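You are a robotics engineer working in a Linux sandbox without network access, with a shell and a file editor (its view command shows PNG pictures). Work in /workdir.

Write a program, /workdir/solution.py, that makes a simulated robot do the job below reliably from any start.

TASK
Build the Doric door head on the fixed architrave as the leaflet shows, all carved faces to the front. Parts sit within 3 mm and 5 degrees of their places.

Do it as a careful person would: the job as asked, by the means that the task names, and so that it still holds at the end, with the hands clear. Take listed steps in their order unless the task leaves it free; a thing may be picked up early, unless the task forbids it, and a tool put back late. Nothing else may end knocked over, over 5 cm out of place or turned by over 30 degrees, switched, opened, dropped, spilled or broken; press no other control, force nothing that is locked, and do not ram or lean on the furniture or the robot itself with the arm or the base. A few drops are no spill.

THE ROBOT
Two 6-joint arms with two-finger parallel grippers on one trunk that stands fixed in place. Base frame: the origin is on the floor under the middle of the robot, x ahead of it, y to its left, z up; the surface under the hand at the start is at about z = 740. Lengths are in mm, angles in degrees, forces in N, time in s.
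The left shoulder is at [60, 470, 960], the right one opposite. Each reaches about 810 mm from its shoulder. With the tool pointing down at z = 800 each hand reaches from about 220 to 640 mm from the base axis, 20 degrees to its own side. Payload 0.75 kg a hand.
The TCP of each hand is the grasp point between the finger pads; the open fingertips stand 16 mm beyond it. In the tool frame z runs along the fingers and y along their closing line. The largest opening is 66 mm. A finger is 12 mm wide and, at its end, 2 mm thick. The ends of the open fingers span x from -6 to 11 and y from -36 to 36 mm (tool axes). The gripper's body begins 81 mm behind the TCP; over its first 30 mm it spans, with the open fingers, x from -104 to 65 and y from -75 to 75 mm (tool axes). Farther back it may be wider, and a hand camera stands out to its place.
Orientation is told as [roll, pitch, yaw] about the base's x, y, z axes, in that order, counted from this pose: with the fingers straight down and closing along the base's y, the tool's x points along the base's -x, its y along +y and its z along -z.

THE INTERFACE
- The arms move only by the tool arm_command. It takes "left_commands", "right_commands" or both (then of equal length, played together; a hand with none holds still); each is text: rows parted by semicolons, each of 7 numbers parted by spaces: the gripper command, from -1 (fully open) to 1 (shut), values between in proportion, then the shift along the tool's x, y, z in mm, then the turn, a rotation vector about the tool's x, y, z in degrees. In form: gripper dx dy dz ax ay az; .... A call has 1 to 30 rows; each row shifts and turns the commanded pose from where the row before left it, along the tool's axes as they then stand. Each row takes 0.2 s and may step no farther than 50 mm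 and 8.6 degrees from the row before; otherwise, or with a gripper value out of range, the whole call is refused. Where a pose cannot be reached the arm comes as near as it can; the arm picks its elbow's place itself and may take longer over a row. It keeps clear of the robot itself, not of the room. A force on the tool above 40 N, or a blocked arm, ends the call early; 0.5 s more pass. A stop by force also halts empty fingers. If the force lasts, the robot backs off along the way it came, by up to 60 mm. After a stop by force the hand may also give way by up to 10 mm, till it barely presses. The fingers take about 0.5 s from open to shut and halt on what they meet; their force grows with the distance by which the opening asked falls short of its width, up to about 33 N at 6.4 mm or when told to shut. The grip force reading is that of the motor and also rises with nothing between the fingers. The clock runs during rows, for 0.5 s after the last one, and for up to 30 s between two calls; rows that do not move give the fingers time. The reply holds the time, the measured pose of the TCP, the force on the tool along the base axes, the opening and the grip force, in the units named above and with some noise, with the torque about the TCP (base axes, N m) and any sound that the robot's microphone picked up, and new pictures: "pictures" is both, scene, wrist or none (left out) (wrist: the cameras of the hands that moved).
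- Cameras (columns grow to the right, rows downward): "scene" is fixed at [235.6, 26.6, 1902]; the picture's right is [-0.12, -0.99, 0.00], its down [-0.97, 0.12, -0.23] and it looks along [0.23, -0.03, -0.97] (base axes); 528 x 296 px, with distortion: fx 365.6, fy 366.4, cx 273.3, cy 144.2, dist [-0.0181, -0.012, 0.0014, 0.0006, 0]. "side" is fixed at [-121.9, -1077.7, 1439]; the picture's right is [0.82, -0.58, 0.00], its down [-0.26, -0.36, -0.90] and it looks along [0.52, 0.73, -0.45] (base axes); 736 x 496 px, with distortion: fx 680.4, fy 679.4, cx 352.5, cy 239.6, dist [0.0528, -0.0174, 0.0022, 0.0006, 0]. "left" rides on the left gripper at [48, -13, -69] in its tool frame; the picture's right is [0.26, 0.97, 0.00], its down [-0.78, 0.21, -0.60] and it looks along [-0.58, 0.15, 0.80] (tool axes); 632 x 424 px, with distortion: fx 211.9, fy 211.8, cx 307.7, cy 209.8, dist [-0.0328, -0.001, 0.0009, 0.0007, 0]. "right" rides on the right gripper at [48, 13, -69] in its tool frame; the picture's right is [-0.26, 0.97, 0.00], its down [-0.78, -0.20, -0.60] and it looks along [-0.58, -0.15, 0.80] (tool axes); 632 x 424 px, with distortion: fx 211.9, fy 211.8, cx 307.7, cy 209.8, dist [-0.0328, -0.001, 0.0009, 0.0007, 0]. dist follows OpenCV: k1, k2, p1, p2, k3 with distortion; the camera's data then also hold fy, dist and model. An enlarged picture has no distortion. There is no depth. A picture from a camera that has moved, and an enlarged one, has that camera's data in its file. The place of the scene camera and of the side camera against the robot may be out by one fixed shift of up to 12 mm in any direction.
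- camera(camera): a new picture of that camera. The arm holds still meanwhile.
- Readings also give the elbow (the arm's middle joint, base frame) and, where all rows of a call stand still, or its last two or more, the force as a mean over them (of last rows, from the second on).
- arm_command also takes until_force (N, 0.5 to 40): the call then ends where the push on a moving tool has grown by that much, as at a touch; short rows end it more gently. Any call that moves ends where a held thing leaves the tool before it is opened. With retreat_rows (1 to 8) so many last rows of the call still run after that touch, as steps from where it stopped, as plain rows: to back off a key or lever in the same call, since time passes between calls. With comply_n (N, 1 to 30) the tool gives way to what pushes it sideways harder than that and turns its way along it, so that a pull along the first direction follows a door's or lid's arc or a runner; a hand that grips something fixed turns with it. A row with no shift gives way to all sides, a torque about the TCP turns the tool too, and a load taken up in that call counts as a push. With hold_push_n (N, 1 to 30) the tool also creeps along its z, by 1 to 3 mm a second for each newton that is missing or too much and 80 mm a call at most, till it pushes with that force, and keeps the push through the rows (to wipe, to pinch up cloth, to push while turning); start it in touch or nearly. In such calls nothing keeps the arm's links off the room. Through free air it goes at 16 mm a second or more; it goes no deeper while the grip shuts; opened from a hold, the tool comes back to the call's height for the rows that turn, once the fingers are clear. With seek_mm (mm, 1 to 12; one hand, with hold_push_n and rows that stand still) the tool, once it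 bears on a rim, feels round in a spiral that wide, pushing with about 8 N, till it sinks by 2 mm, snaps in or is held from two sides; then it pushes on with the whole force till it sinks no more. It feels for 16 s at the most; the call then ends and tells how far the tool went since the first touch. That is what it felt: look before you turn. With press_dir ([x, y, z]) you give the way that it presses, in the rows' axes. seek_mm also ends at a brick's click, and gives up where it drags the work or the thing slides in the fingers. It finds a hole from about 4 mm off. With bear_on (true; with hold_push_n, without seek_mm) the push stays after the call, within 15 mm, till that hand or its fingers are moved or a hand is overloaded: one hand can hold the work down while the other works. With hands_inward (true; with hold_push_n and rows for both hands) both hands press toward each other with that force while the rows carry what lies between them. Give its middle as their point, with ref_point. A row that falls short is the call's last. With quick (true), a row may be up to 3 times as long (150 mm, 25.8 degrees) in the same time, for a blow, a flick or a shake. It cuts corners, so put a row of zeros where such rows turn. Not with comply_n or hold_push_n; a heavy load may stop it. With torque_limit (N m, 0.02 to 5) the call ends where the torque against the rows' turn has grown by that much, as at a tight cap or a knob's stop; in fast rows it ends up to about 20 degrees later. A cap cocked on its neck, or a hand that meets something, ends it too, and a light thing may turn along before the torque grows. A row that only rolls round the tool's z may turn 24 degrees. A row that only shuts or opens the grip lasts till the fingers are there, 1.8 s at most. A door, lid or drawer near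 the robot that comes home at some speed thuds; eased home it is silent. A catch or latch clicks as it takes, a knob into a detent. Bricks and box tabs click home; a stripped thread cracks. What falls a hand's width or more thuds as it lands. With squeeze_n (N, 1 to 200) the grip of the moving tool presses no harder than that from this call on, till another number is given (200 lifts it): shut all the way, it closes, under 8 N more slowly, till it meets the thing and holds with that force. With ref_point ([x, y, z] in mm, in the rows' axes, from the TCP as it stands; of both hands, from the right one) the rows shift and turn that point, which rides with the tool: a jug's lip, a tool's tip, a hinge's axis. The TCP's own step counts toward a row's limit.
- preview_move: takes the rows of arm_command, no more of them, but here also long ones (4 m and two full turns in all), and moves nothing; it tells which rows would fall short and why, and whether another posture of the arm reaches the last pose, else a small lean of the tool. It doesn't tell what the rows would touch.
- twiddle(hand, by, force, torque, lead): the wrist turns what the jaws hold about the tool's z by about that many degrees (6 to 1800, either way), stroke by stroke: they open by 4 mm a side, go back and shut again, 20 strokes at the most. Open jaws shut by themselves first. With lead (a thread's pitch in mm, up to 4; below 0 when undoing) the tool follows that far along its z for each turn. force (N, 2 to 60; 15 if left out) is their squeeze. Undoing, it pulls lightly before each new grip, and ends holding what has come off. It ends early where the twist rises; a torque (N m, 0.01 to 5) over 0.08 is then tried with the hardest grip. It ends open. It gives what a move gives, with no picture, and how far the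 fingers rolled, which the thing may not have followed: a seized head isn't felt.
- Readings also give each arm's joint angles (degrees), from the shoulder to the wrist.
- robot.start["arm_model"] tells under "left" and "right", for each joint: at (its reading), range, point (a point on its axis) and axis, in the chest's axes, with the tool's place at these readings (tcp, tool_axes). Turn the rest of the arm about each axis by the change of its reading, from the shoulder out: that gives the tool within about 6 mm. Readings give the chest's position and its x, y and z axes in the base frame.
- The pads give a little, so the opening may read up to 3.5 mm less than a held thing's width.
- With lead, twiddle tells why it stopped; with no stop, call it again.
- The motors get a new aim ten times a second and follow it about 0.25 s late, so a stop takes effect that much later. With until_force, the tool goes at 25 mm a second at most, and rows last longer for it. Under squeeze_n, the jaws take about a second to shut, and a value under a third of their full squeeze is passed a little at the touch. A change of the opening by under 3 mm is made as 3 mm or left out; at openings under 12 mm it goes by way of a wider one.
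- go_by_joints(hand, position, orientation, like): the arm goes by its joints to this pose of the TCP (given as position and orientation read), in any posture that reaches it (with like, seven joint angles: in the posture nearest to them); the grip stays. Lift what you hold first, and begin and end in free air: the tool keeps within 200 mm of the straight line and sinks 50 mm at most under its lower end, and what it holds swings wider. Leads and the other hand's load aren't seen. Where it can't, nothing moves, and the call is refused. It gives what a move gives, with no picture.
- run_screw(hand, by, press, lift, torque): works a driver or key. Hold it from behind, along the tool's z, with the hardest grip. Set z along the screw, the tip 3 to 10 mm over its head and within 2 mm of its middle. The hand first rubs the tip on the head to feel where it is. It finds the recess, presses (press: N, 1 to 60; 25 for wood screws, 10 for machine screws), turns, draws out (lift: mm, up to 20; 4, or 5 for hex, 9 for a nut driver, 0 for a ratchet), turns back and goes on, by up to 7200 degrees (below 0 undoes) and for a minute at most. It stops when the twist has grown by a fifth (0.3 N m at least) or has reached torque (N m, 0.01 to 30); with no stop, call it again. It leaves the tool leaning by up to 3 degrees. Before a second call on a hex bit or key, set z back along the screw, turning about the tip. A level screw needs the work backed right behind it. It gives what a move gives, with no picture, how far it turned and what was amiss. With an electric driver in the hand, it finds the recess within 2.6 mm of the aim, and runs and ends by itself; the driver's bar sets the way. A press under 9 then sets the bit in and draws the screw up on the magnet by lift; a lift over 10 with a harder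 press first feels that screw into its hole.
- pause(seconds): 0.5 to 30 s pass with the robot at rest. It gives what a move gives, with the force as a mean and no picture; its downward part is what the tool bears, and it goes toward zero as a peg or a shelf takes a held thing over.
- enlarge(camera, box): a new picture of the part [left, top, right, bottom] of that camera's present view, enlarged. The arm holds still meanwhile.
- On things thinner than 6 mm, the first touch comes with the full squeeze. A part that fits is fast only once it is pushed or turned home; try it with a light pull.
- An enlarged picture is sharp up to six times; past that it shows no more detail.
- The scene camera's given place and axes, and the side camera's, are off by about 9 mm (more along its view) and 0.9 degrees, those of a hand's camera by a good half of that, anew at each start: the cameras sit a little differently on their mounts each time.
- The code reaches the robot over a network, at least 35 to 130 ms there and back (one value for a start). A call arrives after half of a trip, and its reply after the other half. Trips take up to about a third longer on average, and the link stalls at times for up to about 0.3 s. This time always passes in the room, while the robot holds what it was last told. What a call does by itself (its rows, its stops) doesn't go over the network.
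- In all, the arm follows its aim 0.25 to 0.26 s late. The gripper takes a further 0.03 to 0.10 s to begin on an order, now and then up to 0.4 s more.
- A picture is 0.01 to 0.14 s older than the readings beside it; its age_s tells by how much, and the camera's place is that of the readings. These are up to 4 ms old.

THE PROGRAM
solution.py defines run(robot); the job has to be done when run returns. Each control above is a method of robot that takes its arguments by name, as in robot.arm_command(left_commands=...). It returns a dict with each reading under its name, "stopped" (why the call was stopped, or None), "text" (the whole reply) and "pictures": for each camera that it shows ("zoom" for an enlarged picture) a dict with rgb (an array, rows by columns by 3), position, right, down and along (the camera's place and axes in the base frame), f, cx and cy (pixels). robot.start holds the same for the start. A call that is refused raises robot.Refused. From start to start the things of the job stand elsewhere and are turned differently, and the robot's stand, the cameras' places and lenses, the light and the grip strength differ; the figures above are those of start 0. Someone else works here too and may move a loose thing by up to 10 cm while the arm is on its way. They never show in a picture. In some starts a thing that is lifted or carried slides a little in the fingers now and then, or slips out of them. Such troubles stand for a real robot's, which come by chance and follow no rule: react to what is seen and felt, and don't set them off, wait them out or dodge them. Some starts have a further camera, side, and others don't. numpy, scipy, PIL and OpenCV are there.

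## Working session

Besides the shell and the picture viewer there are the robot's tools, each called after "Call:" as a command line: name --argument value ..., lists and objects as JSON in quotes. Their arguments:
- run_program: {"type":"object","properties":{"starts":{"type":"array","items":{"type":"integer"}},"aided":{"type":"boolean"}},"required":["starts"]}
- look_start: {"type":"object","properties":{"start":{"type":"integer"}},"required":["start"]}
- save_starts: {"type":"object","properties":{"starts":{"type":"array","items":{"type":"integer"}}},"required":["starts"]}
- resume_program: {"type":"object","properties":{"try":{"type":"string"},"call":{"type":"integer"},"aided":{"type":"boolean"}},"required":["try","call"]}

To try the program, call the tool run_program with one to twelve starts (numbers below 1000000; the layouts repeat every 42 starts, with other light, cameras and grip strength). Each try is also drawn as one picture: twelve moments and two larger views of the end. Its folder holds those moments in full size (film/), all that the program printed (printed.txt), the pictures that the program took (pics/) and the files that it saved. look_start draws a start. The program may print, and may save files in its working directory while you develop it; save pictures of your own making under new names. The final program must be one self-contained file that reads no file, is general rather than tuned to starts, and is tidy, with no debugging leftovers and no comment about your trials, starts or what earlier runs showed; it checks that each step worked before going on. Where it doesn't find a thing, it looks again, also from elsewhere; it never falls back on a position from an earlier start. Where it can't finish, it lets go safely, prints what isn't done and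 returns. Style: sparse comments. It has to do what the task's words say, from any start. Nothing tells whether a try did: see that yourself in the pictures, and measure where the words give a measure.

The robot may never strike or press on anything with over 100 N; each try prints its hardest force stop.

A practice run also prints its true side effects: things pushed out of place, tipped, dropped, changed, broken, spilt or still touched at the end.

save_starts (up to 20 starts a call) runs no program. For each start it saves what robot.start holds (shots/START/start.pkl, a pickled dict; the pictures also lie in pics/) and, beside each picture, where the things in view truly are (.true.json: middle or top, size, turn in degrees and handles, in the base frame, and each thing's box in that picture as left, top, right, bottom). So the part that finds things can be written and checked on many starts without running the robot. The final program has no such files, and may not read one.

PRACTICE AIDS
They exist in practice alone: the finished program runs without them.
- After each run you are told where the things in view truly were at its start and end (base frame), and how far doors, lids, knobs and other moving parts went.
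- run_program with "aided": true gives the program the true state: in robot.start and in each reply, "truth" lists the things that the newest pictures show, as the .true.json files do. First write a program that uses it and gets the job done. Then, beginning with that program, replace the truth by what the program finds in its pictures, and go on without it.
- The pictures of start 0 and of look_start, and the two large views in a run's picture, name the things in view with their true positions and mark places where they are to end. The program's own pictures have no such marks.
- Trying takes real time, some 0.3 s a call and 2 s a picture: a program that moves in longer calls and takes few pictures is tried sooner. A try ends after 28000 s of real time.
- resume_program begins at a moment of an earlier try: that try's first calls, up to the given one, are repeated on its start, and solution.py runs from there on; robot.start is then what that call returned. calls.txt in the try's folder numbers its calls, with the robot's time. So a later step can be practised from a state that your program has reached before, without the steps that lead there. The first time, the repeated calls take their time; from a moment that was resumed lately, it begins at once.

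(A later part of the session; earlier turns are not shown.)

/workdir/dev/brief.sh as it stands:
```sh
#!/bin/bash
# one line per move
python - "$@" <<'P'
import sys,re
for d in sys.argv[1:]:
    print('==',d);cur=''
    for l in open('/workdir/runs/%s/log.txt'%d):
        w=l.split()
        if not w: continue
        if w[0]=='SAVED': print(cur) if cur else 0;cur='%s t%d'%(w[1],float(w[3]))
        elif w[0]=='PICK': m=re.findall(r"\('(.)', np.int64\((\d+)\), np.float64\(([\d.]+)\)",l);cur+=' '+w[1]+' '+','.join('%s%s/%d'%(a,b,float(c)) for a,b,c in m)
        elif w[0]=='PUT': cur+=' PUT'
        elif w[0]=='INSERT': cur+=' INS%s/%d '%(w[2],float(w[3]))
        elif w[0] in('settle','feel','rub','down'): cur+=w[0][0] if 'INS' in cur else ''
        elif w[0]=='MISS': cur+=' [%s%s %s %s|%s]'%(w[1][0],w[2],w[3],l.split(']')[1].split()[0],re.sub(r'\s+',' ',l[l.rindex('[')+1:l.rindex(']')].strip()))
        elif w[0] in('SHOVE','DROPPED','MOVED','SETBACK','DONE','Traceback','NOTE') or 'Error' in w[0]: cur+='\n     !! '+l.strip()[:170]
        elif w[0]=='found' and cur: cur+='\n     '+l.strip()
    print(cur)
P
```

```bash
cd /workdir; cat src/handling.py
```

```text
from world import *


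# ---------------------------------------------------------------- moving, picking and placing

def own_spots(arms):
    """The point of a part's underside that each hand steers and checks."""
    return {arm: vec(-160 * arm.side * (len(arms) > 1), 0, 0) for arm in arms}


class Hands(World):
    def load_points(self, arm):
        points = hand_points(max(arm.gap, arm.opening))
        if not arm.held:
            return points
        return np.vstack([points, apply(arm.hold, arm.held.shape.P[::len(arm.held.shape.P) // 250])])

    def travel(self, arm, goal, team=()):
        for other in self.both:
            if other is not arm and other not in team and not other.parked:
                self.park(other)
        self.take_aim(arm)
        obstacles, points, end = self.obstacles([arm, *team]), self.load_points(arm), arm.joints(goal)
        via = np.r_[-40 * arm.side, 5, 90, 0, 70, (arm.q[5] + end[5]) / 2]
        for margin, stations in ((1, [arm.q, end]), (0.7, [arm.q, end]), (0.7, [arm.q, via, end]), (0.35, [arm.q, end]), (0.35, [arm.q, via, end])):
            legs = [route(arm, a, b, obstacles, points, margin) for a, b in zip(stations, stations[1:])]
            if all(legs):
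                arm.parked = False
                return self.follow({arm: sum(legs, [])}, 2)
        raise Setback('there is no way for the %s hand' % arm.name)

    def park(self, arm):
        self.travel(arm, arm.tool(vec(-90 * arm.side, -20, 135, 0, 65, 0)), team=self.both)
        arm.parked = True

    def rise(self, arms, by):
        n = int(by / 10) + 1
        self.follow({arm: [arm.joints(lifted(arm, arm.tool(), by * (i + 1) / n)) for i in range(n)] for arm in arms}, 2)

    def withdraw(self, arm):
        arm.bias = np.zeros(6)
        self.grip({arm: max(arm.opening, arm.gap + 8)})
        self.rise([arm], 60)

    def calibrate(self, arm):
        """Looks at the architrave from the postures that are still the least certain."""
        marks = apply(self.frame.T, self.frame.shape.P[::100])
        lens = Picture(self.robot.start['pictures'][arm.name])
        views = []
        for (x, y), (lean, tilt), roll in product(((440, 230), (520, 150), (400, 80), (470, 330)),
                                                  ((0, 5), (0, 40), (-45, 35), (45, 35)), range(0, 360, 40)):
            heading = np.arctan2(y * arm.side - arm.chain.shoulder[1], x - arm.chain.shoulder[0]) / RAD
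            T = pose(rz(heading + lean) @ ry(-tilt) @ rz(roll - lean) @ DOWN, (x, y * arm.side, 915))
            q, Q = arm.joints(T), apply(inv(T @ arm.lens), marks)
            in_view = (lens.inside(lens.project(Q), 40) & (Q[:, 2] > 50)).mean()
            if arm.chain.allows(q, -12) and apply(T, PALM)[:, 2].min() > 880 and in_view > 0.45:
                views.append(q)
        good = 0
        for _ in range(12):
            doubts = [np.linalg.slogdet(arm.expect(q)[1])[1] for q in views]
            q = views.pop(int(np.argmax(doubts) if good else np.argmin([norm(v[3:] - (0, 70, 0)) for v in views])))
            self.travel(arm, arm.tool(q))
            good += self.look(arm)
            if good == 6:
                arm.calibrated = True
                note('calib', arm.x[:18])  #D
                return
        raise Setback('the %s hand cannot find its bearings' % arm.name)

    def views(self, arm, spot, slant):
        """Tool poses from which the hand's camera sees a spot over the fingers, those first that dip by about the slant."""
        obstacles, views = self.obstacles([arm]), []
        for heading, dip, distance in product(range(-100, 101, 20), (5, 15, 25, 35, 50, 70), (170, 230)):
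            R = rz(heading) @ ry(dip - 78) @ DOWN
            T = pose(R, spot - distance * (rz(heading) @ ry(dip))[:, 0] - R @ arm.lens[:3, 3])
            P = apply(T, hand_points(arm.OPEN))
            if arm.chain.allows(arm.joints(T), -8) and min(obstacles.clearance(P), P[:, 2].min() - TABLE_Z) > 25:
                hidden = cast(self.bodies, apply(T, arm.lens[:3, 3]), (rz(heading) @ ry(dip)).T[:1])[0][0] < distance - 45
                views.append((abs(heading) / 2 + abs(dip - slant) + distance / 6 + 200 * hidden, T))
        return [T for _, T in sorted(views, key=lambda v: v[0])]

    def watch(self, arm, spot, rank=0):
        views = self.views(arm, spot, 0)
        if not views:
            raise Setback('the %s hand has no view' % arm.name)
        self.travel(arm, views[7 * rank % len(views)])

    def lose(self, body, why):
        self.remove(body)
        raise Setback(why % body.kind)

    def overlap(self, body, tool):
        """How far the fingers reach below the top of a body."""
        near = apply(body.T, body.shape.P[::7])
        near = near[norm(near - tool[:3, 3]) < 70]
        return near[:, 2].max(initial=TABLE_Z) - apply(tool, FINGER)[:, 2].min()

    def pick(self, body, grasps, chosen):
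        """Takes a part by a grasp for each hand; False if a close look shows it turned otherwise than planned for."""
        arms, goals, planned = list(chosen), {}, body.T
        note('PICK', body.kind, body.middle, [(a.name[0], g, grasps.width[g], apply(grasps.T[g], PAD), (body.T @ grasps.taking[g])[:3, 2]) for a, g in chosen.items()])  #D
        flat = np.abs(body.T[2, :3]).max() > 0.999 and not body.perched
        for arm, g in chosen.items():
            goal = body.T @ grasps.taking[g]
            arm.opening = grasps.opening[g]
            self.travel(arm, lifted(arm, goal, max(self.overlap(body, goal) + 20, 40)), team=list(goals))
            self.look(arm, skip=body)
            if self.inspect(body, spread((4, 4, 0.5), (0.4, 0.4, 4)) if flat else spread(4, 6)).score < 0.27:
                self.lose(body, 'the %s is not where it was')
            if apart(planned, body.T)[1] > 12:
                return False
            goals[arm] = body.T @ grasps.taking[g]
        play = min(grasps.opening[g] - grasps.width[g] for g in chosen.values()) / 2
        slack = (2, min(0.35 * play, 1.5), 1.8)
        if play < 4.5:
            above = {arm: raised(T, self.overlap(body, T) + 5) for arm, T in goals.items()}
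            self.glide(above)
            self.settle(above, (3, slack[1], 3), 1.0)
        self.glide(goals, 8)
        if self.settle(goals, slack, 1.2, tries=3) > 3:
            raise Setback('the hand does not get to the %s' % body.kind)
        tools = {arm: arm.tool() for arm in arms}
        self.grip({arm: 0 for arm in arms})
        note('  gaps', [a.gap for a in arms])  #D
        if any(not -5 < arm.gap - grasps.width[g] < 4 for arm, g in chosen.items()):
            self.grip({arm: grasps.opening[g] for arm, g in chosen.items()})
            raise Setback('the %s was missed' % body.kind)
        for arm, g in chosen.items():
            miss = inv(tools[arm]) @ goals[arm]
            arm.held, arm.release = body, grasps.opening[g]
            arm.hold = pose(ry(rotvec(miss[:3, :3])[1]), miss[:3, 3] * (1, 0, 1)) @ inv(grasps.T[g])
        body.seat = None
        return True

    def lift_clear(self, arms):
        body, obstacles = arms[0].held, self.obstacles(arms)
        P = apply(body.T, body.shape.P[::9])
        by = next((h for h in range(30, 90, 10) if obstacles.clearance(P + (h - 8) * UP) > 4), 90)
        self.rise(arms, by + 15 * (body.kind in BOARDS))

    def check_hold(self, arm, focus=None):
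        """Looks, and measures anew how the part sits in the fingers; False if that stays in doubt."""
        self.look(arm, focus)
        body, R = arm.held, np.kron(np.eye(2), arm.tool()[:3, :3])
        held, pad = body.T, apply(arm.tool(), PAD)
        lever = np.eye(6)
        lever[:3, 3:] = np.cross(np.eye(3), body.middle - pad).T * RAD
        cov = lever @ R @ spread((2.5, 0.6, 2.5), (1.5, 4, 1.5)) @ R.T @ lever.T
        fit = self.inspect(body, cov)
        if fit.score < 0.42:
            near, body.T = body.T, held
            down = unit(-arm.tool()[2, :3] * (1, 0, 1))
            slides = [nudge(held, R @ np.r_[ry(90) @ down * across + down * along, 0, turn, 0], pad) for along, across, turn in
                      product(range(-5, min(int(body.shape.hi[2] / 2), 30) + 1, 5), range(-10, 11, 5), range(-36, 37, 9))]
            slid = self.inspect(body, cov, self.likeliest(body, slides, 3 * cov))
            if slid.score < max(fit.score, 0.3) or slid.support < 1.4 * max(fit.support, 5):
                body.T = near
                if fit.score < 0.23:
                    return False
        arm.hold = inv(arm.tool()) @ body.T
        # a dentil shows too little of itself to be steered after a long slide
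        mm, deg = apart(held, body.T)
        return body.kind != 'dentil' or (mm < 6 and deg < 10)

    def check_holds(self, arms, focus=None):
        for arm in arms:
            if not self.check_hold(arm, focus and focus[arm]):
                raise Setback('the %s does not sit well in the hand' % arm.held.kind)
        along = (inv(arms[0].tool() @ arms[0].hold) @ arms[-1].tool() @ arms[-1].hold)[0, 3] / 2
        for arm, shift in zip(arms, (along, -along)):
            arm.hold = arm.hold @ at(shift)

    def draw_in(self, arm):
        """Brings a small part low over the table to the near side of the work."""
        far = arm.held.middle[0] - self.frame.middle[0] + 70
        if far > 30 and arm.held.kind not in BOARDS and arm.held.middle[2] < TABLE_Z + 100:
            for aside in (0, 50, 100):
                end = arm.joints(at(-far, aside * arm.side) @ arm.tool())
                path = arm.chain.allows(end) and route(arm, arm.q, end, self.obstacles([arm]), self.load_points(arm), 1, BOWS[:3])
                if path:
                    return self.follow({arm: path})

    def carry(self, arms, T):
        if len(arms) == 1:
            self.draw_in(arms[0])
            return self.travel(arms[0], lifted(arms[0], T @ inv(arms[0].hold), 4))
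        paths = shared_route(arms, raised(T, 4), self.obstacles(arms))
        if not paths:
            raise Setback('there is no way for the %s' % arms[0].held.kind)
        self.follow(paths, 2)

    def let_go(self, arms):
        body = arms[0].held
        for arm in arms:
            arm.held, arm.bias, arm.heading = None, np.zeros(6), np.zeros(6)
        self.send({arm: [arm.q + arm.sag(arm.q)] for arm in arms}, 0)
        self.grip({arm: arm.release for arm in arms})
        self.rise(arms, max(max(self.overlap(body, arm.tool()) for arm in arms), 0) + 14)

    def put_down(self, arms, T):
        body = arms[0].held
        note('PUT', body.kind, T[:3, 3], rotvec(T[:3, :3]))  #D
        self.carry(arms, raised(T, 22))
        for arm in arms:
            self.check_hold(arm)
        tips = min(apply(T @ inv(arm.hold), hand_points(arm.gap))[:, 2].min() for arm in arms)
        for height, step in ((6, 12), (-3, 3)):
            self.glide({arm: raised(T, height + max(TABLE_Z + 2 - tips, 0)) @ inv(arm.hold) for arm in arms}, step)
        self.leave(arms, T[:3, :3])

    def leave(self, arms, R):
        body = arms[0].held
        T = laid(body.shape, R, np.r_[body.middle[:2], TABLE_Z])
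        self.let_go(arms)
        body.T = T
        self.look(arms[0], skip=body)
        if self.inspect(body, spread((4, 4, 0.5), (0.4, 0.4, 4))).score < 0.27:
            self.lose(body, 'the %s did not stay where it was put')

    def insert(self, arms, index):
        """Lowers the held part into its seat as far as the fingers have room, and lets go."""
        body = arms[0].held
        entry = ENTRY[body.kind]
        spots = own_spots(arms)

        def goals(height):
            return {arm: self.seat_pose(body.kind, index) @ at(0, AIM_Y.get(body.kind, 0), height) @ inv(arm.hold) for arm in arms}

        def points():
            return {arm: apply(arm.hold, spots[arm]) for arm in arms}

        def errors():
            return {arm: offset(T, arm.tool(), apply(arm.tool(), points()[arm])) for arm, T in goals(0).items()}

        def measure():
            over = raised(self.seat_pose(body.kind, index), entry - 12)
            feet = {arm: body.shape.P[(body.shape.P[:, 2] < 23) & (np.abs(body.shape.P[:, 0] - spots[arm][0]) < 70)] for arm in arms}
            self.check_holds(arms, {arm: np.vstack([apply(arm.tool() @ arm.hold, P), apply(over, P)]) for arm, P in feet.items()})

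        def feel():
            """Presses lightly and steers while the part bears on the rim."""
            for push in (None, 1, 1, 1.5, 1.5, 1.5, 0):
                paths = {}
                for arm, e in errors().items():
                    note('   feel', arm.name[0], e + (0, 0, entry, 0, 0, 0))  #D
                    if -e[2] > entry - 2.5:
                        e[:3] = *(e[:2] * (1 if push is None else 1.5)), e[2] + entry - 4 if push is None else -push
                        change = arm.correction(e, apply(arm.tool(), points()[arm]), np.diag(1 / vec(0.2, 0.2, 0.6, 0.5, 0.5, 0.5)))
                        paths[arm] = [arm.q + change / 2, arm.q + change]
                if not paths or push == 0:
                    return not paths
                self.follow(paths)

        def rub(radius):
            ring = [at(*(rz(45 * k)[:2, 0] * radius * min(k, 16 - k, 3) / 3), -1) for k in range(1, 17)]
            self.follow({arm: [arm.joints(D @ arm.tool()) for D in ring] for arm in arms}, learn=0)
            note('   rub', [e + (0, 0, entry, 0, 0, 0) for e in errors().values()])  #D
            return all(-e[2] < entry - 2.5 for e in errors().values())

        def is_in():
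            measure()
            note('   in', [e + (0, 0, entry, 0, 0, 0) for e in errors().values()])  #D
            reach = 33 * RAD * (body.kind == 'panel')
            return all(norm(e[:2]) < 4 and reach * abs(e[3]) - e[2] < entry - 1 and norm(e[3:]) < 5 for e in errors().values())

        def lowest():
            seat, obstacles = self.seat_pose(body.kind, index), self.obstacles(arms)
            for stop in STOPS.get(body.kind, (0,)):
                low, least = body.moved(raised(seat, stop or 3)), 1.1 if body.kind == 'panel' else -0.5
                if all(np.isfinite(held_as(arm).costs(arm, low, obstacles, entry + 5 - stop, least)[0]) for arm in arms):
                    return stop
            raise Setback('the %s cannot be seated as it is held' % body.kind)

        def lower(stop):
            """False if the part goes astray on the way, or nothing bears it where its seat should."""
            if entry - stop > 30:
                self.glide(goals(entry - 12), 4, learn=0)
                if not is_in():
                    return False
            for extra in (3, 6, 10, 14):
                self.glide(goals(stop - extra + 3 * (stop > 0)), 5, learn=0)
                note('   down', list(errors().values()))  #D
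                if all(-e[2] < stop + (3 if stop else 1.2) for e in errors().values()):
                    break
                if extra > 3:
                    rub(1.5)
            # a triglyph hides a panel that is far down
            return (body.kind == 'panel' or is_in()) and all(e[2] < 4.5 for e in errors().values())

        measure()
        for attempt in range(5):
            stop = lowest()
            note('INSERT', body.kind, index, stop)  #D
            self.glide(goals(entry + 5), 6)
            free = np.isfinite(self.settle(goals(entry + 5), (1, 1, 3), 1.0, np.eye(3), points(), 2))
            measure()
            free = free and np.isfinite(self.settle(goals(entry + 4), (0.5, 0.5, 2.5), 0.7, np.eye(3), points(), 3))
            if free and (feel() or rub(2 + 0.5 * attempt)) and is_in() and lower(stop):
                break
            for arm in arms:
                arm.bias = np.zeros(6)
            self.rise(arms, max(entry + 7 + e[2] for e in errors().values()) if free else 12)
            measure()
        else:
            raise Setback('the %s does not go in' % body.kind)
        self.let_go(arms)
        misses = []
        for arm in arms:
            self.look(arm, skip=body)
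            misses.append(self.miss(body, index, spots[arm]))
        if max(misses) > 1:
            self.confirm(body, index, arms)
        body.seat = index

    def confirm(self, body, index, arms):
        """Looks from the front whether a part sits in its seat; if it doesn't, it counts as loose."""
        body.seat = None
        for rank in range(2):
            misses = []
            for arm, spot in own_spots(arms).items():
                target = apply(self.seat_pose(body.kind, index), spot + body.shape.middle)
                self.watch(arm, target, rank)
                self.look(arm, target + lattice((0,), (-60, 60), (-50, 70)), body)
                misses.append(self.miss(body, index, spot))
            if max(misses) < 1 + 0.12 * self.reseated[body.kind, index]:
                body.seat = index
                return
        if np.isinf(min(misses)):
            self.lose(body, 'the %s is not seen in its seat')
        self.reseated[body.kind, index] = min(self.reseated[body.kind, index] + 1, 2)
        raise Setback('the %s is not seated' % body.kind)
```

```bash
cd /workdir; cat src/job.py
```

```text
from handling import *
from scipy.optimize import linear_sum_assignment


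# ---------------------------------------------------------------- the job

class Job(Hands):
    REGRASP, PATIENCE = 7.0, 24

    def costs_at(self, body, T, obstacles, lift=40, grasps=None, taking=False):
        return np.array([(grasps or GRASPS[body.kind]).costs(arm, body.moved(T), obstacles, lift, taking=taking) for arm in self.both])

    def start_costs(self, body):
        return self.costs_at(body, body.T, self.obstacles(self.both, body), taking=True)

    def seat_costs(self, body, index):
        seat, obstacles = self.seat_pose(body.kind, index), self.obstacles(self.both, body)
        costs = [self.costs_at(body, raised(seat, stop), obstacles, ENTRY[body.kind] + 12 - stop) + stop / (25 if stop > 6 else 3)
                 for stop in STOPS.get(body.kind, (0,))]
        return np.min(costs, 0) + GRASPS[body.kind].blindness(body.shape)

    def stands(self, body, rests, obstacles):
        """Poses in which a part could be put down on a free spot of the table."""
        grid, spots = lattice(range(275, 451, 25), range(-325, 326, 25), [TABLE_Z]), []
        room = obstacles.clearance(grid[:, None], 85) - np.abs(grid[:, 1]) / 20
        for i in np.argsort(-room):
            if room[i] > 25 and all(norm(grid[i] - spot) > 110 for spot in spots):
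                spots.append(grid[i])
        for R, spot, yaw in product(rests, spots, range(0, 360, 30)):
            T = laid(body.shape, rz(yaw) @ R, spot)
            if obstacles.clearance(apply(T, body.shape.P[::40])) > 22:
                yield T

    def stages(self, body, obstacles):
        """Free places for a board in front of the work and in line with it."""
        for x, y in product(range(255, 440, 15), range(-90, 91, 45)):
            T = laid(body.shape, self.frame.T[:3, :3], vec(x, self.frame.T[1, 3] + y, TABLE_Z))
            if obstacles.clearance(apply(T, body.shape.P[::20])) > 10:
                yield T

    def detour(self, body, start, finish):
        """The cheapest first grasp and stand from which the part can be seated after one or two regrasps."""
        obstacles = self.obstacles(self.both, body)
        poses, costs = [], []
        for rests in (RESTS[:1], RESTS[1:]):
            more = list(self.stands(body, rests, obstacles))
            poses, costs = poses + more, costs + [self.costs_at(body, T, obstacles) for T in more]
            table, onward = np.array(costs), finish
            for _ in range(2):
                by_stand = table + (table + onward).min((1, 2), keepdims=True) + self.REGRASP
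                onward = by_stand.min(0)
                if np.isfinite((start + onward).min()):
                    side, g = np.unravel_index((start + onward).argmin(), start.shape)
                    return (start + onward).min(), side, g, poses[by_stand[:, side, g].argmin()]
        return np.inf, None, None, None

    def advance(self, kind):
        """Seats one more part of a kind, or brings it nearer to that."""
        loose = [b for b in self.loose(kind) if b.perched] or self.loose(kind)
        seats = self.free_seats(kind)
        starts, ends = [self.start_costs(b) for b in loose], [self.seat_costs(loose[0], i) for i in seats]
        direct = np.array([[(start + end).min() for end in ends] for start in starts])
        staged = np.add.outer(*([min(c.min(), 50) for c in costs] for costs in (starts, ends))) + self.REGRASP + 5
        best = np.minimum(direct, staged)
        i, j = min(zip(*linear_sum_assignment(best)), key=lambda p: best[p] - ends[p[1]].min())
        body, stand = loose[i], None
        side, g = np.unravel_index((starts[i] + ends[j]).argmin(), ends[j].shape)
        if direct[i, j] > staged[i, j] - 3:
            cost, *choice = self.detour(body, starts[i], ends[j])
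            if cost < direct[i, j]:
                side, g, stand = choice
            elif np.isinf(direct[i, j]):
                if self.clear_round([body], 80) or self.shove(body):
                    return
                raise Setback('no grasp is found for a %s' % kind)
        note('PLAN', kind, seats[j], direct[i, j], staged[i, j], starts[i][side, g], ends[j][side, g], stand is not None)  #D
        self.move(body, GRASPS[kind], {self.both[side]: g}, stand, seats[j])

    def move_off(self, body, wanted, gap=0):
        """Puts a small part down elsewhere, `gap` mm clear of the wanted places; False if it can't be."""
        obstacles, start = self.obstacles(self.both, body).plus(wanted), self.start_costs(body)
        if np.isinf(start.min()):
            return False
        plans = [(start + self.costs_at(body, T, obstacles) + sum(apart(T, body.T)) / 50 + 2 * (T[0, 3] < 330), T)
                 for T in self.stands(body, [body.lie], obstacles) if Obstacles(wanted).clearance(T[None, :3, 3], 200) > gap + 30]
        costs, stand = min(plans, key=lambda p: p[0].min(), default=(start + np.inf, None))
        if np.isinf(costs.min()):
            return False
        side, g = np.unravel_index(costs.argmin(), costs.shape)
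        self.move(body, GRASPS[body.kind], {self.both[side]: g}, stand)
        return True

    def clear_round(self, wanted, gap):
        """Moves off the nearest of the small parts that lie within `gap` mm of the wanted places; False if there is none."""
        room = Obstacles(wanted)
        gaps = {b: room.clearance(apply(b.T, b.shape.corners), 200) for b in self.loose(*SMALL) if b not in wanted}
        return any(gaps[b] < gap and self.move_off(b, wanted, gap) for b in sorted(gaps, key=gaps.get))

    def shove(self, body):
        """Pushes a part that can't be grasped to a freer place; False if it can't be."""
        obstacles, P, plans = self.obstacles(self.both, body), apply(body.T, body.shape.P[::9]), []
        for heading in range(0, 360, 20):
            way, poses = rz(heading)[:, 1], shoves(body, heading)
            costs = self.costs_at(body, body.T, obstacles, 40, poses)
            for by in range(20, 180, 20):
                T, room = at(*way * by) @ body.T, obstacles.clearance(P + way * by, 60)
                costs = np.maximum(costs, self.costs_at(body, T, obstacles, 40, poses))
                if np.isinf(costs.min()) or room < min(obstacles.clearance(P) - 2, 3):
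                    break
                if by % 40 == 0:
                    then = min(self.costs_at(body, T, obstacles, taking=True).min(), 15) - room / 15
                    side, g = np.unravel_index(costs.argmin(), costs.shape)
                    cost = costs.min() + then + by / 50 + abs(T[0, 3] - 400) / 50
                    plans.append((cost, self.both[side], body.T @ poses.T[g], way * (by + 10)))
        if not plans:
            return False
        cost, arm, start, shift = min(plans, key=lambda p: p[0])
        note('SHOVE', body.kind, body.middle, cost, arm.name, start[:3, 3], start[:3, 2], shift)  #D
        arm.opening = 0
        self.travel(arm, lifted(arm, start, self.overlap(body, start) + 25))
        self.look(arm, skip=body)
        self.glide({arm: start}, 8)
        if self.settle({arm: start}, (3, 3, 2), 2) < 3:
            self.glide({arm: at(*shift) @ start}, 6, learn=0)
        self.take_stock()
        return True

    def make_room(self):
        """Moves a part off that would be hard to take beside the grown work; False if there is none."""
        standing = [b for b in self.bodies if b not in self.loose(*COUNTS)]
        for kinds in (('triglyph', 'panel'), ('band', 'dentil')):
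            built = [Body(k, self.seat_pose(k, i, True)) for k in kinds for i in range(COUNTS[k])]
            for body in self.loose(kinds[1]):
                now, later = (self.costs_at(body, body.T, Obstacles(standing + more), taking=True).min() for more in ([], built))
                if later > max(4, now + 1.5):
                    hindered = self.start_costs(body).min() > min(later - 1, now + 3)
                    if hindered and self.clear_round([body], 80) or self.move_off(body, built):
                        return True
        return False

    def drag(self, body, cost):
        """Draws a board along the table by its end to where it costs less to take; False if it can't be."""
        ends, obstacles = BOARDS[body.kind], self.obstacles(self.both, body)
        start, plans = self.costs_at(body, body.T, obstacles, 40, ends), []
        for way in (-1, 1):
            for by in range(20, 260, 20):
                T = body.T @ at(way * by)
                if obstacles.clearance(apply(T, body.shape.P[::5])) < min(obstacles.clearance(apply(body.T, body.shape.P[::5])) - 2, 6):
                    break
                then = self.costs_at(body, T, obstacles).min()
                if then < cost - 2 and by > 50:
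                    plans.append((start + self.costs_at(body, T, obstacles, 40, ends) + 2 * then + by / 100, way * by))
        costs, by = min(plans, key=lambda p: p[0].min(), default=(start + np.inf, 0))
        if np.isinf(costs.min()):
            return False
        side, g = np.unravel_index(costs.argmin(), costs.shape)
        arm, R = self.both[side], body.T[:3, :3]
        note('DRAG', body.kind, by)  #D
        if self.pick(body, ends, {arm: g}):
            self.glide({arm: at(*(R[:, 0] * by + 2 * UP)) @ arm.tool()}, 8, learn=0)
            self.leave([arm], R)
        return True

    def advance_board(self, kind):
        """Seats a board with both hands, or lays it down with one where both can take it."""
        body, ends = self.parts(kind)[0], BOARDS[kind]
        obstacles, seat = self.obstacles(self.both, body), self.seat_pose(kind)
        finish = self.costs_at(body, seat, obstacles, ENTRY[kind] + 16, ends)
        costs = finish + self.costs_at(body, body.T, obstacles, 40, ends)
        note('PLAN', kind, costs.min(1), finish.min(1))  #D
        if (costs.min(1) < finish.min(1) + 8).all():
            return self.move(body, ends, dict(zip(self.both, costs.argmin(1))), seat=0)
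        start, plans = self.costs_at(body, body.T, obstacles), []
        lane = [body, body.moved(body.T @ at(-220 * np.sign(body.T[0, 0])))]
        if start.min() > 5 and (self.drag(body, start.min()) or self.clear_round(lane, 12)):
            return
        for T in self.stages(body, obstacles):
            one = start + self.costs_at(body, T, obstacles)
            two = (finish + self.costs_at(body, T, obstacles, 40, ends)).min(1).sum()
            tight = 30 / obstacles.clearance(apply(T, body.shape.P[::20])) + abs(T[1, 3] - seat[1, 3]) / 100
            plans.append((one.min() + two + tight, *np.unravel_index(one.argmin(), one.shape), T))
        cost, side, g, stand = min(plans, key=lambda p: p[0], default=(np.inf, 0, 0, 0))
        if np.isfinite(cost):
            self.move(body, GRASPS[kind], {self.both[side]: g}, stand)
        elif not self.clear_round([body, body.moved(at(270 - seat[0, 3], 0, TABLE_Z - seat[2, 3]) @ seat)], 25):
            raise Setback('no grasp is found for the %s' % kind)

    def move(self, body, grasps, chosen, stand=None, seat=None):
        arms = list(chosen)
        try:
            if not self.pick(body, grasps, chosen):
                return
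            self.lift_clear(arms)
            self.check_holds(arms)
            if stand is not None:
                return self.put_down(arms, stand)
            self.carry(arms, raised(self.seat_pose(body.kind, seat), ENTRY[body.kind] + 13))
            self.insert(arms, seat)
        except Setback:
            for g in chosen.values():
                grasps.distrust(g)
            raise

    def set_aside(self, arms):
        """Puts what the hands hold down on a free spot."""
        body = arms[0].held
        self.lift_clear(arms)
        for arm in arms:
            self.check_hold(arm)
        obstacles, grasps = self.obstacles(arms), [held_as(arm) for arm in arms]
        stands = list(self.stands(body, [body.lie], obstacles))
        if body.kind in BOARDS:
            stands += list(self.stages(body, obstacles))
        for drop in (0, 8, 20):
            costs = [sum(g.costs(arm, body.moved(raised(T, drop)), obstacles, 30, 0)[0] for arm, g in zip(arms, grasps))
                     + apart(T, body.T)[1] / 30 + apart(T, body.T)[0] / 200 for T in stands]
            if np.isfinite(costs).any():
                return self.put_down(arms, stands[np.argmin(costs)])
        raise Setback('there is no place for the %s' % body.kind)

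    def clear_hands(self):
        for arm in self.both:
            if arm.held and arm.gap < 12:
                body, arm.held = arm.held, None
                if not any(other.held for other in self.both):
                    self.remove(body)
                self.withdraw(arm)
        holders = [arm for arm in self.both if arm.held]
        if holders:
            self.set_aside(holders)
        for arm in self.both:
            if not arm.parked:
                self.withdraw(arm)
        for arm in self.both:
            if not arm.parked:
                self.park(arm)

    def take_stock(self):
        self.clear_hands()
        self.survey()

    def audit(self, kind):
        """Looks over the seated parts of a kind from the front before they are covered."""
        for arm in self.both:
            parts = [b for b in self.parts(kind) if arm.side * (b.middle[1] - self.frame.T[1, 3] - 5) > 0]
            middles = np.array([b.middle for b in parts])
            self.watch(arm, middles.mean(0))
            self.look(arm, np.vstack([middles + (0, s * 50, s * 50) for s in (-1, 1)]))
            for b in [b for b in parts if self.miss(b, b.seat) > 1 + 0.12 * self.reseated[kind, b.seat]]:
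                self.confirm(b, b.seat, [arm])
        self.audited.add(kind)

    def look_over(self, spot, rank=0, skip=None):
        """Looks down at a spot with the nearer hand or else the other; False if neither has a view."""
        for arm in sorted(self.both, key=lambda arm: -arm.side * spot[1]):
            views = self.views(arm, spot, 50)
            if views:
                arm.opening = arm.OPEN
                self.travel(arm, views[7 * rank % len(views)])
                self.look(arm, skip=skip)
                return True
        return False

    def check_seat(self, body, index):
        nearer = self.both[int(body.middle[1] < self.frame.T[1, 3])]
        self.confirm(body, index, self.both if body.kind in BOARDS else [nearer])

    def adopt(self, body):
        """Takes note of a stray part, which may have fallen into a seat."""
        self.add(body)
        for index in self.free_seats(body.kind):
            mm, deg = apart(body.T, self.seat_pose(body.kind, index))
            if mm < 6 and deg < 10:
                self.check_seat(body, index)

    def examine(self, body):
        """Takes a close look at a part that has come to lie somewhere new, for it may lean or lie on something."""
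        body.doubtful, flat = False, body.T
        if body.seat is not None:
            return self.check_seat(body, body.seat)
        line = np.linspace(body.middle, self.eye, 100)[:25]
        near = Obstacles([b for b in self.bodies if b is not body]).clearance(line[:, None]) < 20
        spot = line[np.flatnonzero(near).max(initial=0)]
        for rank in range(3):
            body.T = flat
            if not self.look_over(spot, rank, body):
                return
            fit = self.inspect(body, LYING)
            if fit.score > 0.4 and fit.support > 10:
                return
            if body.kind in BOARDS:
                leans = [laid(body.shape, flat[:3, :3] @ ry(a) @ rx(b), np.r_[body.middle[:2], TABLE_Z])
                         for a, b in product(range(-24, 25, 2), range(-40, 41, 10))]
                return self.inspect(body, spread(4, 3), self.likeliest(body, leans, spread(6, 5)))
            self.bodies.remove(body)
            found = self.locate(body.kind)
            if found:
                return self.adopt(found)
            self.bodies.append(body)
            if fit.score > 0.3 and fit.support > 10:
                return
        self.bodies.remove(body)

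    def search(self, kind):
        """Looks for a missing part with the hands' cameras: along the work first, then over the table."""
        top = max(apply(b.T, b.shape.corners)[:, 2].max() for b in self.bodies if b is self.frame or b.seat is not None)
        spots = [apply(self.frame.T, vec(x, y, z)) for y, z in ((0, top - TABLE_Z), (-50, 20)) for x in (-120, 120)]
        spots += [vec(x, y, TABLE_Z) for x, y in ((280, -150), (280, 150), *product((420, 680), (-380, 380)))]
        self.searches += 1
        for spot in spots if kind not in BOARDS else ():
            body = self.look_over(spot, self.searches - 1) and self.locate(kind)
            if body:
                self.searches = 0
                return self.adopt(body)
        raise Setback('a %s is missing' % kind)

    def undone(self):
        return {kind: n - sum(b.seat is not None for b in self.parts(kind)) for kind, n in COUNTS.items()}

    def step(self):
        """Does the next thing that is to be done."""
        kind = next(k for k, n in self.undone().items() if n)
        for body in self.bodies:
            if body.doubtful:
                return self.examine(body)
        for body in self.parts('panel'):
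            if body.seat is not None and {body.seat, body.seat + 1} & set(self.free_seats('triglyph')):
                body.seat = None
        covered = dict(band='panel', corona='dentil').get(kind)
        if covered and covered not in self.audited:
            return self.audit(covered)
        if not self.all_in_place():
            raise Setback('a part has been moved')
        for other, count in COUNTS.items():
            needed = other == kind and not self.loose(kind)
            if len(self.parts(other)) < count and (needed or not self.searches):
                return self.search(other)
        for body in self.loose(*SMALL):
            if body.perched and body.kind != kind and (self.move_off(body, []) or self.shove(body)):
                return
        if kind in BOARDS:
            self.advance_board(kind)
        elif kind == 'dentil' or not self.make_room():
            self.advance(kind)

    def prepare(self):
        for arm in self.both:
            self.park(arm)
        if not self.frame:
            self.first_survey()
        for arm in self.both:
            if not arm.calibrated:
                self.calibrate(arm)

    def work(self):
        """Goes on until all is seated, or until many steps in a row have seated nothing."""
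        fewest, idle, trouble = sum(COUNTS.values()), 0, False
        while fewest and idle < self.PATIENCE:
            try:
                if not all(arm.calibrated for arm in self.both):
                    self.prepare()
                elif trouble:
                    self.take_stock()
                trouble = False
                keep('state', self)  #D
                self.step()
            except (Setback, ValueError, self.robot.Refused) as setback:
                keep('setback', setback)  #D
                print('Setback:', setback)
                trouble = True
            left = sum(self.undone().values())
            fewest, idle = min(left, fewest), idle + 1 if left >= fewest else 0

    def finish(self):
        """Takes the hands clear and tells what is left to do."""
        for _ in range(3):
            try:
                self.clear_hands()
                break
            except (Setback, ValueError, self.robot.Refused) as setback:
                print('Setback:', setback)
        left = ', '.join('%d x %s' % (n, kind) for kind, n in self.undone().items() if n)
        print('Not seated: ' + left if left else 'The door head is built.')


def run(robot):
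    job = Job(robot)
    job.work()
    job.finish()
```

```bash
cd /workdir; cat dev/drv.sh; bash dev/drv.sh ",limit=8"; cat solution.py; cat dev/b.sh; df -h . | tail -1
```

```text
#!/bin/bash
# writes a dev driver; argument: extra arguments of drive
printf "import sys;sys.path.insert(0,'/workdir/dev')\nfrom harness import *\ndef run(robot): drive(robot$1)\n" > /workdir/solution.py
import sys;sys.path.insert(0,'/workdir/dev')
from harness import *
def run(robot): drive(robot,limit=8)
#!/bin/bash
bash /workdir/dev/brief.sh "$@" | sed -E 's/s{3,}/S/g; s/f{3,}/F/g; s/ t[0-9]+ / /; s/-0\. /0 /g; s/ 0\. / 0 /g' | cut -c1-230
/dev/vda        252G   13G   69G  15% /
```

Call:
run_program --starts '[22,23,24,25,26,27]'

```text
start 22: the program ran to its end; ended at 1353 s after 892 calls; force stops 1, the hardest at 40 N; side effects: none; picture: runs/032_start22/film.png
truly, at the start (base frame, mm): grooved triglyph middle [383.0, -246.0, 779.0], turned -54.0 degrees; grooved triglyph middle [429.0, -414.0, 779.0], turned -129.0 degrees; grooved triglyph middle [473.0, -300.0, 779.0], turned -70.0 degrees; grooved triglyph middle [509.0, -467.0, 779.0], turned -82.0 degrees; rosette panel middle [607.0, -320.0, 773.0], turned -93.0 degrees; rosette panel middle [644.0, -436.0, 773.0], turned -101.0 degrees; rosette panel middle [667.0, -274.0, 773.0], turned -92.0 degrees; slotted dentil band middle [733.0, 238.0, 762.0], turned 1.0 degrees; dovetailed dentil middle [385.0, 192.0, 751.0], turned -90.0 degrees; dovetailed dentil middle [379.0, 78.0, 751.0], turned -83.0 degrees; dovetailed dentil middle [431.0, 92.0, 751.0], turned -66.0 degrees; dovetailed dentil middle [404.0, -49.0, 751.0], turned -112.0 degrees; dovetailed dentil middle [496.0, 47.0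, 751.0], turned -109.0 degrees; dovetailed dentil middle [487.0, -7.0, 751.0], turned -107.0 degrees; dovetailed dentil middle [457.0, -108.0, 751.0], turned -66.0 degrees; dovetailed dentil middle [488.0, -228.0, 751.0], turned -59.0 degrees
truly, at the end (base frame, mm): grooved triglyph middle [570.0, 37.0, 837.0], turned -90.0 degrees; grooved triglyph middle [570.0, -77.0, 837.0], turned -90.0 degrees; grooved triglyph middle [570.0, -191.0, 837.0], turned -90.0 degrees; grooved triglyph middle [570.0, 151.0, 837.0], turned -90.0 degrees; rosette panel middle [570.0, -134.0, 831.0], turned -90.0 degrees; rosette panel middle [570.0, -20.0, 831.0], turned -90.0 degrees; rosette panel middle [570.0, 94.0, 831.0], turned -90.0 degrees; slotted dentil band middle [568.0, -19.0, 886.0], turned -90.0 degrees; dovetailed dentil middle [543.0, 156.0, 888.0], turned -90.0 degrees; dovetailed dentil middle [543.0, -44.0, 888.0], turned -90.0 degrees; dovetailed dentil middle [543.0, 106.0, 888.0], turned -90.0 degrees; dovetailed dentil middle [543.0, -94.0, 888.0], turned -90.0 degrees; dovetailed dentil middle [543.0, 56.0, 888.0], turned -90.0 degrees; dovetailed dentil middle [543.0, 6.0, 888.0], turned -90.0 degrees; dovetailed dentil middle [543.0, -144.0, 888.0], turned -90.0 degrees; dovetailed dentil middle [543.0, -194.0, 888.0], turned -90.0 degrees
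Setback: a move was stopped: stopped in row 5 (left hand): the held thing left the tool; the commanded pose is now the measured one
Setback: a move was stopped: stopped in row 5 (left hand): the force on the tool passed its limit at 40 N (the readings are from after the stop); the commanded pose is now the measured one
The door head is built.

start 23: the program ran to its end; ended at 1233 s after 760 calls; force stops 0; side effects: none; picture: runs/032_start23/film.png
truly, at the start (base frame, mm): grooved triglyph middle [379.0, -302.0, 779.0], turned -100.0 degrees; grooved triglyph middle [441.0, -434.0, 779.0], turned -94.0 degrees; grooved triglyph middle [532.0, -285.0, 779.0], turned -69.0 degrees; grooved triglyph middle [561.0, -455.0, 779.0], turned -91.0 degrees; rosette panel middle [632.0, -272.0, 773.0], turned -109.0 degrees; rosette panel middle [626.0, -415.0, 773.0], turned -111.0 degrees; rosette panel middle [702.0, -372.0, 773.0], turned -82.0 degrees; slotted dentil band middle [693.0, 228.0, 762.0], turned -8.0 degrees; dovetailed dentil middle [353.0, 88.0, 751.0], turned -89.0 degrees; dovetailed dentil middle [394.0, 25.0, 751.0], turned -89.0 degrees; dovetailed dentil middle [497.0, 110.0, 751.0], turned -107.0 degrees; dovetailed dentil middle [493.0, 0.0, 751.0], turned -102.0 degrees; dovetailed dentil middle [401.0, -23.0, 751.0], turned -74.0 degrees; dovetailed dentil middle [496.0, -82.0, 751.0], turned -65.0 degrees; dovetailed dentil middle [352.0, -91.0, 751.0], turned -99.0 degrees; dovetailed dentil middle [462.0, -171.0, 751.0], turned -104.0 degrees
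truly, at the end (base frame, mm): grooved triglyph middle [570.0, -77.0, 837.0], turned -90.0 degrees; grooved triglyph middle [570.0, 37.0, 837.0], turned -90.0 degrees; grooved triglyph middle [570.0, 151.0, 837.0], turned -90.0 degrees; grooved triglyph middle [570.0, -191.0, 837.0], turned -90.0 degrees; rosette panel middle [570.0, -135.0, 831.0], turned -90.0 degrees; rosette panel middle [571.0, -21.0, 831.0], turned -90.0 degrees; rosette panel middle [571.0, 94.0, 831.0], turned -90.0 degrees; slotted dentil band middle [454.0, 55.0, 781.0], turned -90.0 degrees; dovetailed dentil middle [448.0, 231.0, 765.0], turned -89.0 degrees; dovetailed dentil middle [381.0, 168.0, 754.0], turned -110.0 degrees; dovetailed dentil middle [484.0, 112.0, 751.0], turned -112.0 degrees; dovetailed dentil middle [452.0, 81.0, 756.0], turned -90.0 degrees; dovetailed dentil middle [503.0, -118.0, 754.0], turned -88.0 degrees; dovetailed dentil middle [496.0, -82.0, 751.0], turned -65.0 degrees; dovetailed dentil middle [412.0, 12.0, 751.0], turned -90.0 degrees; dovetailed dentil middle [453.0, 31.0, 754.0], turned -90.0 degrees
Setback: the panel was missed
Setback: the dentil is not where it was
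Setback: the dentil does not sit well in the hand
Setback: the band is not seen in its seat
Setback: the dentil is not seen in its seat
Setback: the dentil is not seen in its seat
Setback: a part has been moved

start 24: the program ran to its end; ended at 1223 s after 835 calls; force stops 0; side effects: none; picture: runs/032_start24/film.png
truly, at the start (base frame, mm): grooved triglyph middle [363.0, -238.0, 779.0], turned -97.0 degrees; grooved triglyph middle [373.0, -377.0, 779.0], turned -112.0 degrees; grooved triglyph middle [487.0, -301.0, 779.0], turned -79.0 degrees; grooved triglyph middle [507.0, -425.0, 779.0], turned -93.0 degrees; rosette panel middle [634.0, -296.0, 773.0], turned -94.0 degrees; rosette panel middle [631.0, -416.0, 773.0], turned -101.0 degrees; rosette panel middle [693.0, -312.0, 773.0], turned -79.0 degrees; slotted dentil band middle [767.0, 237.0, 762.0], turned -2.0 degrees; dovetailed dentil middle [426.0, 211.0, 751.0], turned -115.0 degrees; dovetailed dentil middle [344.0, 21.0, 751.0], turned -125.0 degrees; dovetailed dentil middle [461.0, 134.0, 751.0], turned -83.0 degrees; dovetailed dentil middle [427.0, 16.0, 751.0], turned -106.0 degrees; dovetailed dentil middle [488.0, 54.0, 751.0], turned -72.0 degrees; dovetailed dentil middle [483.0, -80.0, 751.0], turned -85.0 degrees; dovetailed dentil middle [396.0, -40.0, 751.0], turned -135.0 degrees; dovetailed dentil middle [444.0, -183.0, 751.0], turned -67.0 degrees
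truly, at the end (base frame, mm): grooved triglyph middle [570.0, -77.0, 837.0], turned -90.0 degrees; grooved triglyph middle [570.0, 37.0, 837.0], turned -90.0 degrees; grooved triglyph middle [570.0, -191.0, 837.0], turned -90.0 degrees; grooved triglyph middle [570.0, 151.0, 837.0], turned -90.0 degrees; rosette panel middle [571.0, -134.0, 831.0], turned -90.0 degrees; rosette panel middle [570.0, -20.0, 831.0], turned -90.0 degrees; rosette panel middle [570.0, 94.0, 831.0], turned -90.0 degrees; slotted dentil band middle [569.0, -19.0, 886.0], turned -90.0 degrees; dovetailed dentil middle [543.0, 156.0, 888.0], turned -90.0 degrees; dovetailed dentil middle [543.0, 105.0, 888.0], turned -90.0 degrees; dovetailed dentil middle [543.0, 55.0, 888.0], turned -90.0 degrees; dovetailed dentil middle [543.0, 5.0, 888.0], turned -90.0 degrees; dovetailed dentil middle [543.0, -44.0, 888.0], turned -90.0 degrees; dovetailed dentil middle [543.0, -95.0, 888.0], turned -90.0 degrees; dovetailed dentil middle [543.0, -194.0, 888.0], turned -90.0 degrees; dovetailed dentil middle [543.0, -144.0, 888.0], turned -90.0 degrees
Setback: the panel is not where it was
Setback: the dentil cannot be seated as it is held
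The door head is built.

start 25: the program ran to its end; ended at 1097 s after 768 calls; force stops 0; side effects: none; picture: runs/032_start25/film.png
truly, at the start (base frame, mm): grooved triglyph middle [353.0, -392.0, 779.0], turned -123.0 degrees; grooved triglyph middle [348.0, -516.0, 779.0], turned -93.0 degrees; grooved triglyph middle [579.0, -409.0, 779.0], turned -57.0 degrees; grooved triglyph middle [504.0, -493.0, 779.0], turned -44.0 degrees; rosette panel middle [694.0, -324.0, 773.0], turned -105.0 degrees; rosette panel middle [622.0, -565.0, 773.0], turned -111.0 degrees; rosette panel middle [693.0, -460.0, 773.0], turned -122.0 degrees; slotted dentil band middle [633.0, 167.0, 762.0], turned 4.0 degrees; dovetailed dentil middle [453.0, 96.0, 751.0], turned -60.0 degrees; dovetailed dentil middle [477.0, 16.0, 751.0], turned -103.0 degrees; dovetailed dentil middle [386.0, -72.0, 751.0], turned -101.0 degrees; dovetailed dentil middle [455.0, -96.0, 751.0], turned -111.0 degrees; dovetailed dentil middle [465.0, -153.0, 751.0], turned -78.0 degrees; dovetailed dentil middle [409.0, -197.0, 751.0], turned -82.0 degrees; dovetailed dentil middle [408.0, -255.0, 751.0], turned -108.0 degrees; dovetailed dentil middle [477.0, -303.0, 751.0], turned -65.0 degrees
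truly, at the end (base frame, mm): grooved triglyph middle [570.0, -291.0, 837.0], turned -90.0 degrees; grooved triglyph middle [570.0, 51.0, 837.0], turned -90.0 degrees; grooved triglyph middle [570.0, -177.0, 837.0], turned -90.0 degrees; grooved triglyph middle [570.0, -63.0, 837.0], turned -90.0 degrees; rosette panel middle [571.0, -6.0, 831.0], turned -90.0 degrees; rosette panel middle [571.0, -120.0, 831.0], turned -90.0 degrees; rosette panel middle [571.0, -234.0, 831.0], turned -90.0 degrees; slotted dentil band middle [569.0, -119.0, 886.0], turned -90.0 degrees; dovetailed dentil middle [544.0, 56.0, 888.0], turned -90.0 degrees; dovetailed dentil middle [544.0, 6.0, 888.0], turned -90.0 degrees; dovetailed dentil middle [544.0, -194.0, 888.0], turned -90.0 degrees; dovetailed dentil middle [544.0, -44.0, 888.0], turned -90.0 degrees; dovetailed dentil middle [544.0, -94.0, 888.0], turned -90.0 degrees; dovetailed dentil middle [544.0, -144.0, 888.0], turned -90.0 degrees; dovetailed dentil middle [544.0, -294.0, 888.0], turned -90.0 degrees; dovetailed dentil middle [544.0, -244.0, 888.0], turned -90.0 degrees
Setback: the triglyph is not where it was
The door head is built.

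start 26: the program ran to its end; ended at 1157 s after 779 calls; force stops 0; side effects: none; picture: runs/032_start26/film.png
truly, at the start (base frame, mm): grooved triglyph middle [399.0, -277.0, 779.0], turned -75.0 degrees; grooved triglyph middle [413.0, -355.0, 779.0], turned -126.0 degrees; grooved triglyph middle [549.0, -306.0, 779.0], turned -102.0 degrees; grooved triglyph middle [499.0, -455.0, 779.0], turned -109.0 degrees; rosette panel middle [662.0, -255.0, 773.0], turned -68.0 degrees; rosette panel middle [626.0, -469.0, 773.0], turned -84.0 degrees; rosette panel middle [690.0, -370.0, 773.0], turned -61.0 degrees; slotted dentil band middle [707.0, 234.0, 762.0], turned 0.0 degrees; dovetailed dentil middle [456.0, 201.0, 751.0], turned -106.0 degrees; dovetailed dentil middle [406.0, 117.0, 751.0], turned -90.0 degrees; dovetailed dentil middle [416.0, 67.0, 751.0], turned -121.0 degrees; dovetailed dentil middle [404.0, 5.0, 751.0], turned -59.0 degrees; dovetailed dentil middle [475.0, -5.0, 751.0], turned -122.0 degrees; dovetailed dentil middle [445.0, -92.0, 751.0], turned -70.0 degrees; dovetailed dentil middle [411.0, -144.0, 751.0], turned -64.0 degrees; dovetailed dentil middle [457.0, -196.0, 751.0], turned -104.0 degrees
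truly, at the end (base frame, mm): grooved triglyph middle [570.0, 37.0, 837.0], turned -90.0 degrees; grooved triglyph middle [570.0, -191.0, 837.0], turned -90.0 degrees; grooved triglyph middle [570.0, -77.0, 837.0], turned -90.0 degrees; grooved triglyph middle [570.0, 151.0, 837.0], turned -90.0 degrees; rosette panel middle [570.0, -135.0, 831.0], turned -90.0 degrees; rosette panel middle [571.0, -20.0, 831.0], turned -90.0 degrees; rosette panel middle [571.0, 94.0, 831.0], turned -90.0 degrees; slotted dentil band middle [569.0, -20.0, 886.0], turned -90.0 degrees; dovetailed dentil middle [543.0, 155.0, 888.0], turned -90.0 degrees; dovetailed dentil middle [543.0, 5.0, 888.0], turned -90.0 degrees; dovetailed dentil middle [543.0, 105.0, 888.0], turned -90.0 degrees; dovetailed dentil middle [543.0, -195.0, 888.0], turned -90.0 degrees; dovetailed dentil middle [543.0, 55.0, 888.0], turned -90.0 degrees; dovetailed dentil middle [543.0, -95.0, 888.0], turned -90.0 degrees; dovetailed dentil middle [543.0, -145.0, 888.0], turned -90.0 degrees; dovetailed dentil middle [543.0, -45.0, 888.0], turned -90.0 degrees
Setback: the triglyph is not where it was
The door head is built.

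start 27: the program ran to its end; ended at 1299 s after 906 calls; force stops 1, the hardest at 40 N; side effects: none; picture: runs/032_start27/film.png
truly, at the start (base frame, mm): grooved triglyph middle [326.0, -206.0, 779.0], turned -56.0 degrees; grooved triglyph middle [357.0, -357.0, 779.0], turned -108.0 degrees; grooved triglyph middle [500.0, -311.0, 779.0], turned -128.0 degrees; grooved triglyph middle [510.0, -449.0, 779.0], turned -57.0 degrees; rosette panel middle [610.0, -327.0, 773.0], turned -91.0 degrees; rosette panel middle [621.0, -448.0, 773.0], turned -92.0 degrees; rosette panel middle [705.0, -401.0, 773.0], turned -103.0 degrees; slotted dentil band middle [718.0, 225.0, 762.0], turned -3.0 degrees; dovetailed dentil middle [366.0, 171.0, 751.0], turned -89.0 degrees; dovetailed dentil middle [385.0, 111.0, 751.0], turned -106.0 degrees; dovetailed dentil middle [383.0, 33.0, 751.0], turned -96.0 degrees; dovetailed dentil middle [402.0, -45.0, 751.0], turned -76.0 degrees; dovetailed dentil middle [490.0, -57.0, 751.0], turned -108.0 degrees; dovetailed dentil middle [507.0, -155.0, 751.0], turned -51.0 degrees; dovetailed dentil middle [404.0, -174.0, 751.0], turned -74.0 degrees; dovetailed dentil middle [451.0, -117.0, 751.0], turned -71.0 degrees
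truly, at the end (base frame, mm): grooved triglyph middle [570.0, 151.0, 837.0], turned -90.0 degrees; grooved triglyph middle [570.0, 37.0, 837.0], turned -90.0 degrees; grooved triglyph middle [570.0, -77.0, 837.0], turned -90.0 degrees; grooved triglyph middle [570.0, -191.0, 837.0], turned -90.0 degrees; rosette panel middle [570.0, -134.0, 831.0], turned -90.0 degrees; rosette panel middle [570.0, -20.0, 831.0], turned -90.0 degrees; rosette panel middle [570.0, 94.0, 831.0], turned -90.0 degrees; slotted dentil band middle [569.0, -19.0, 886.0], turned -90.0 degrees; dovetailed dentil middle [543.0, 156.0, 888.0], turned -90.0 degrees; dovetailed dentil middle [543.0, 106.0, 888.0], turned -90.0 degrees; dovetailed dentil middle [543.0, 56.0, 888.0], turned -90.0 degrees; dovetailed dentil middle [543.0, -44.0, 888.0], turned -90.0 degrees; dovetailed dentil middle [543.0, 6.0, 888.0], turned -90.0 degrees; dovetailed dentil middle [543.0, -194.0, 888.0], turned -90.0 degrees; dovetailed dentil middle [543.0, -144.0, 888.0], turned -90.0 degrees; dovetailed dentil middle [543.0, -94.0, 888.0], turned -90.0 degrees
Setback: a part has been moved
Setback: a move was stopped: stopped in row 5 (left hand): the force on the tool passed its limit at 40 N (the readings are from after the stop); the commanded pose is now the measured one
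Setback: the dentil is not seated
The door head is built.
```

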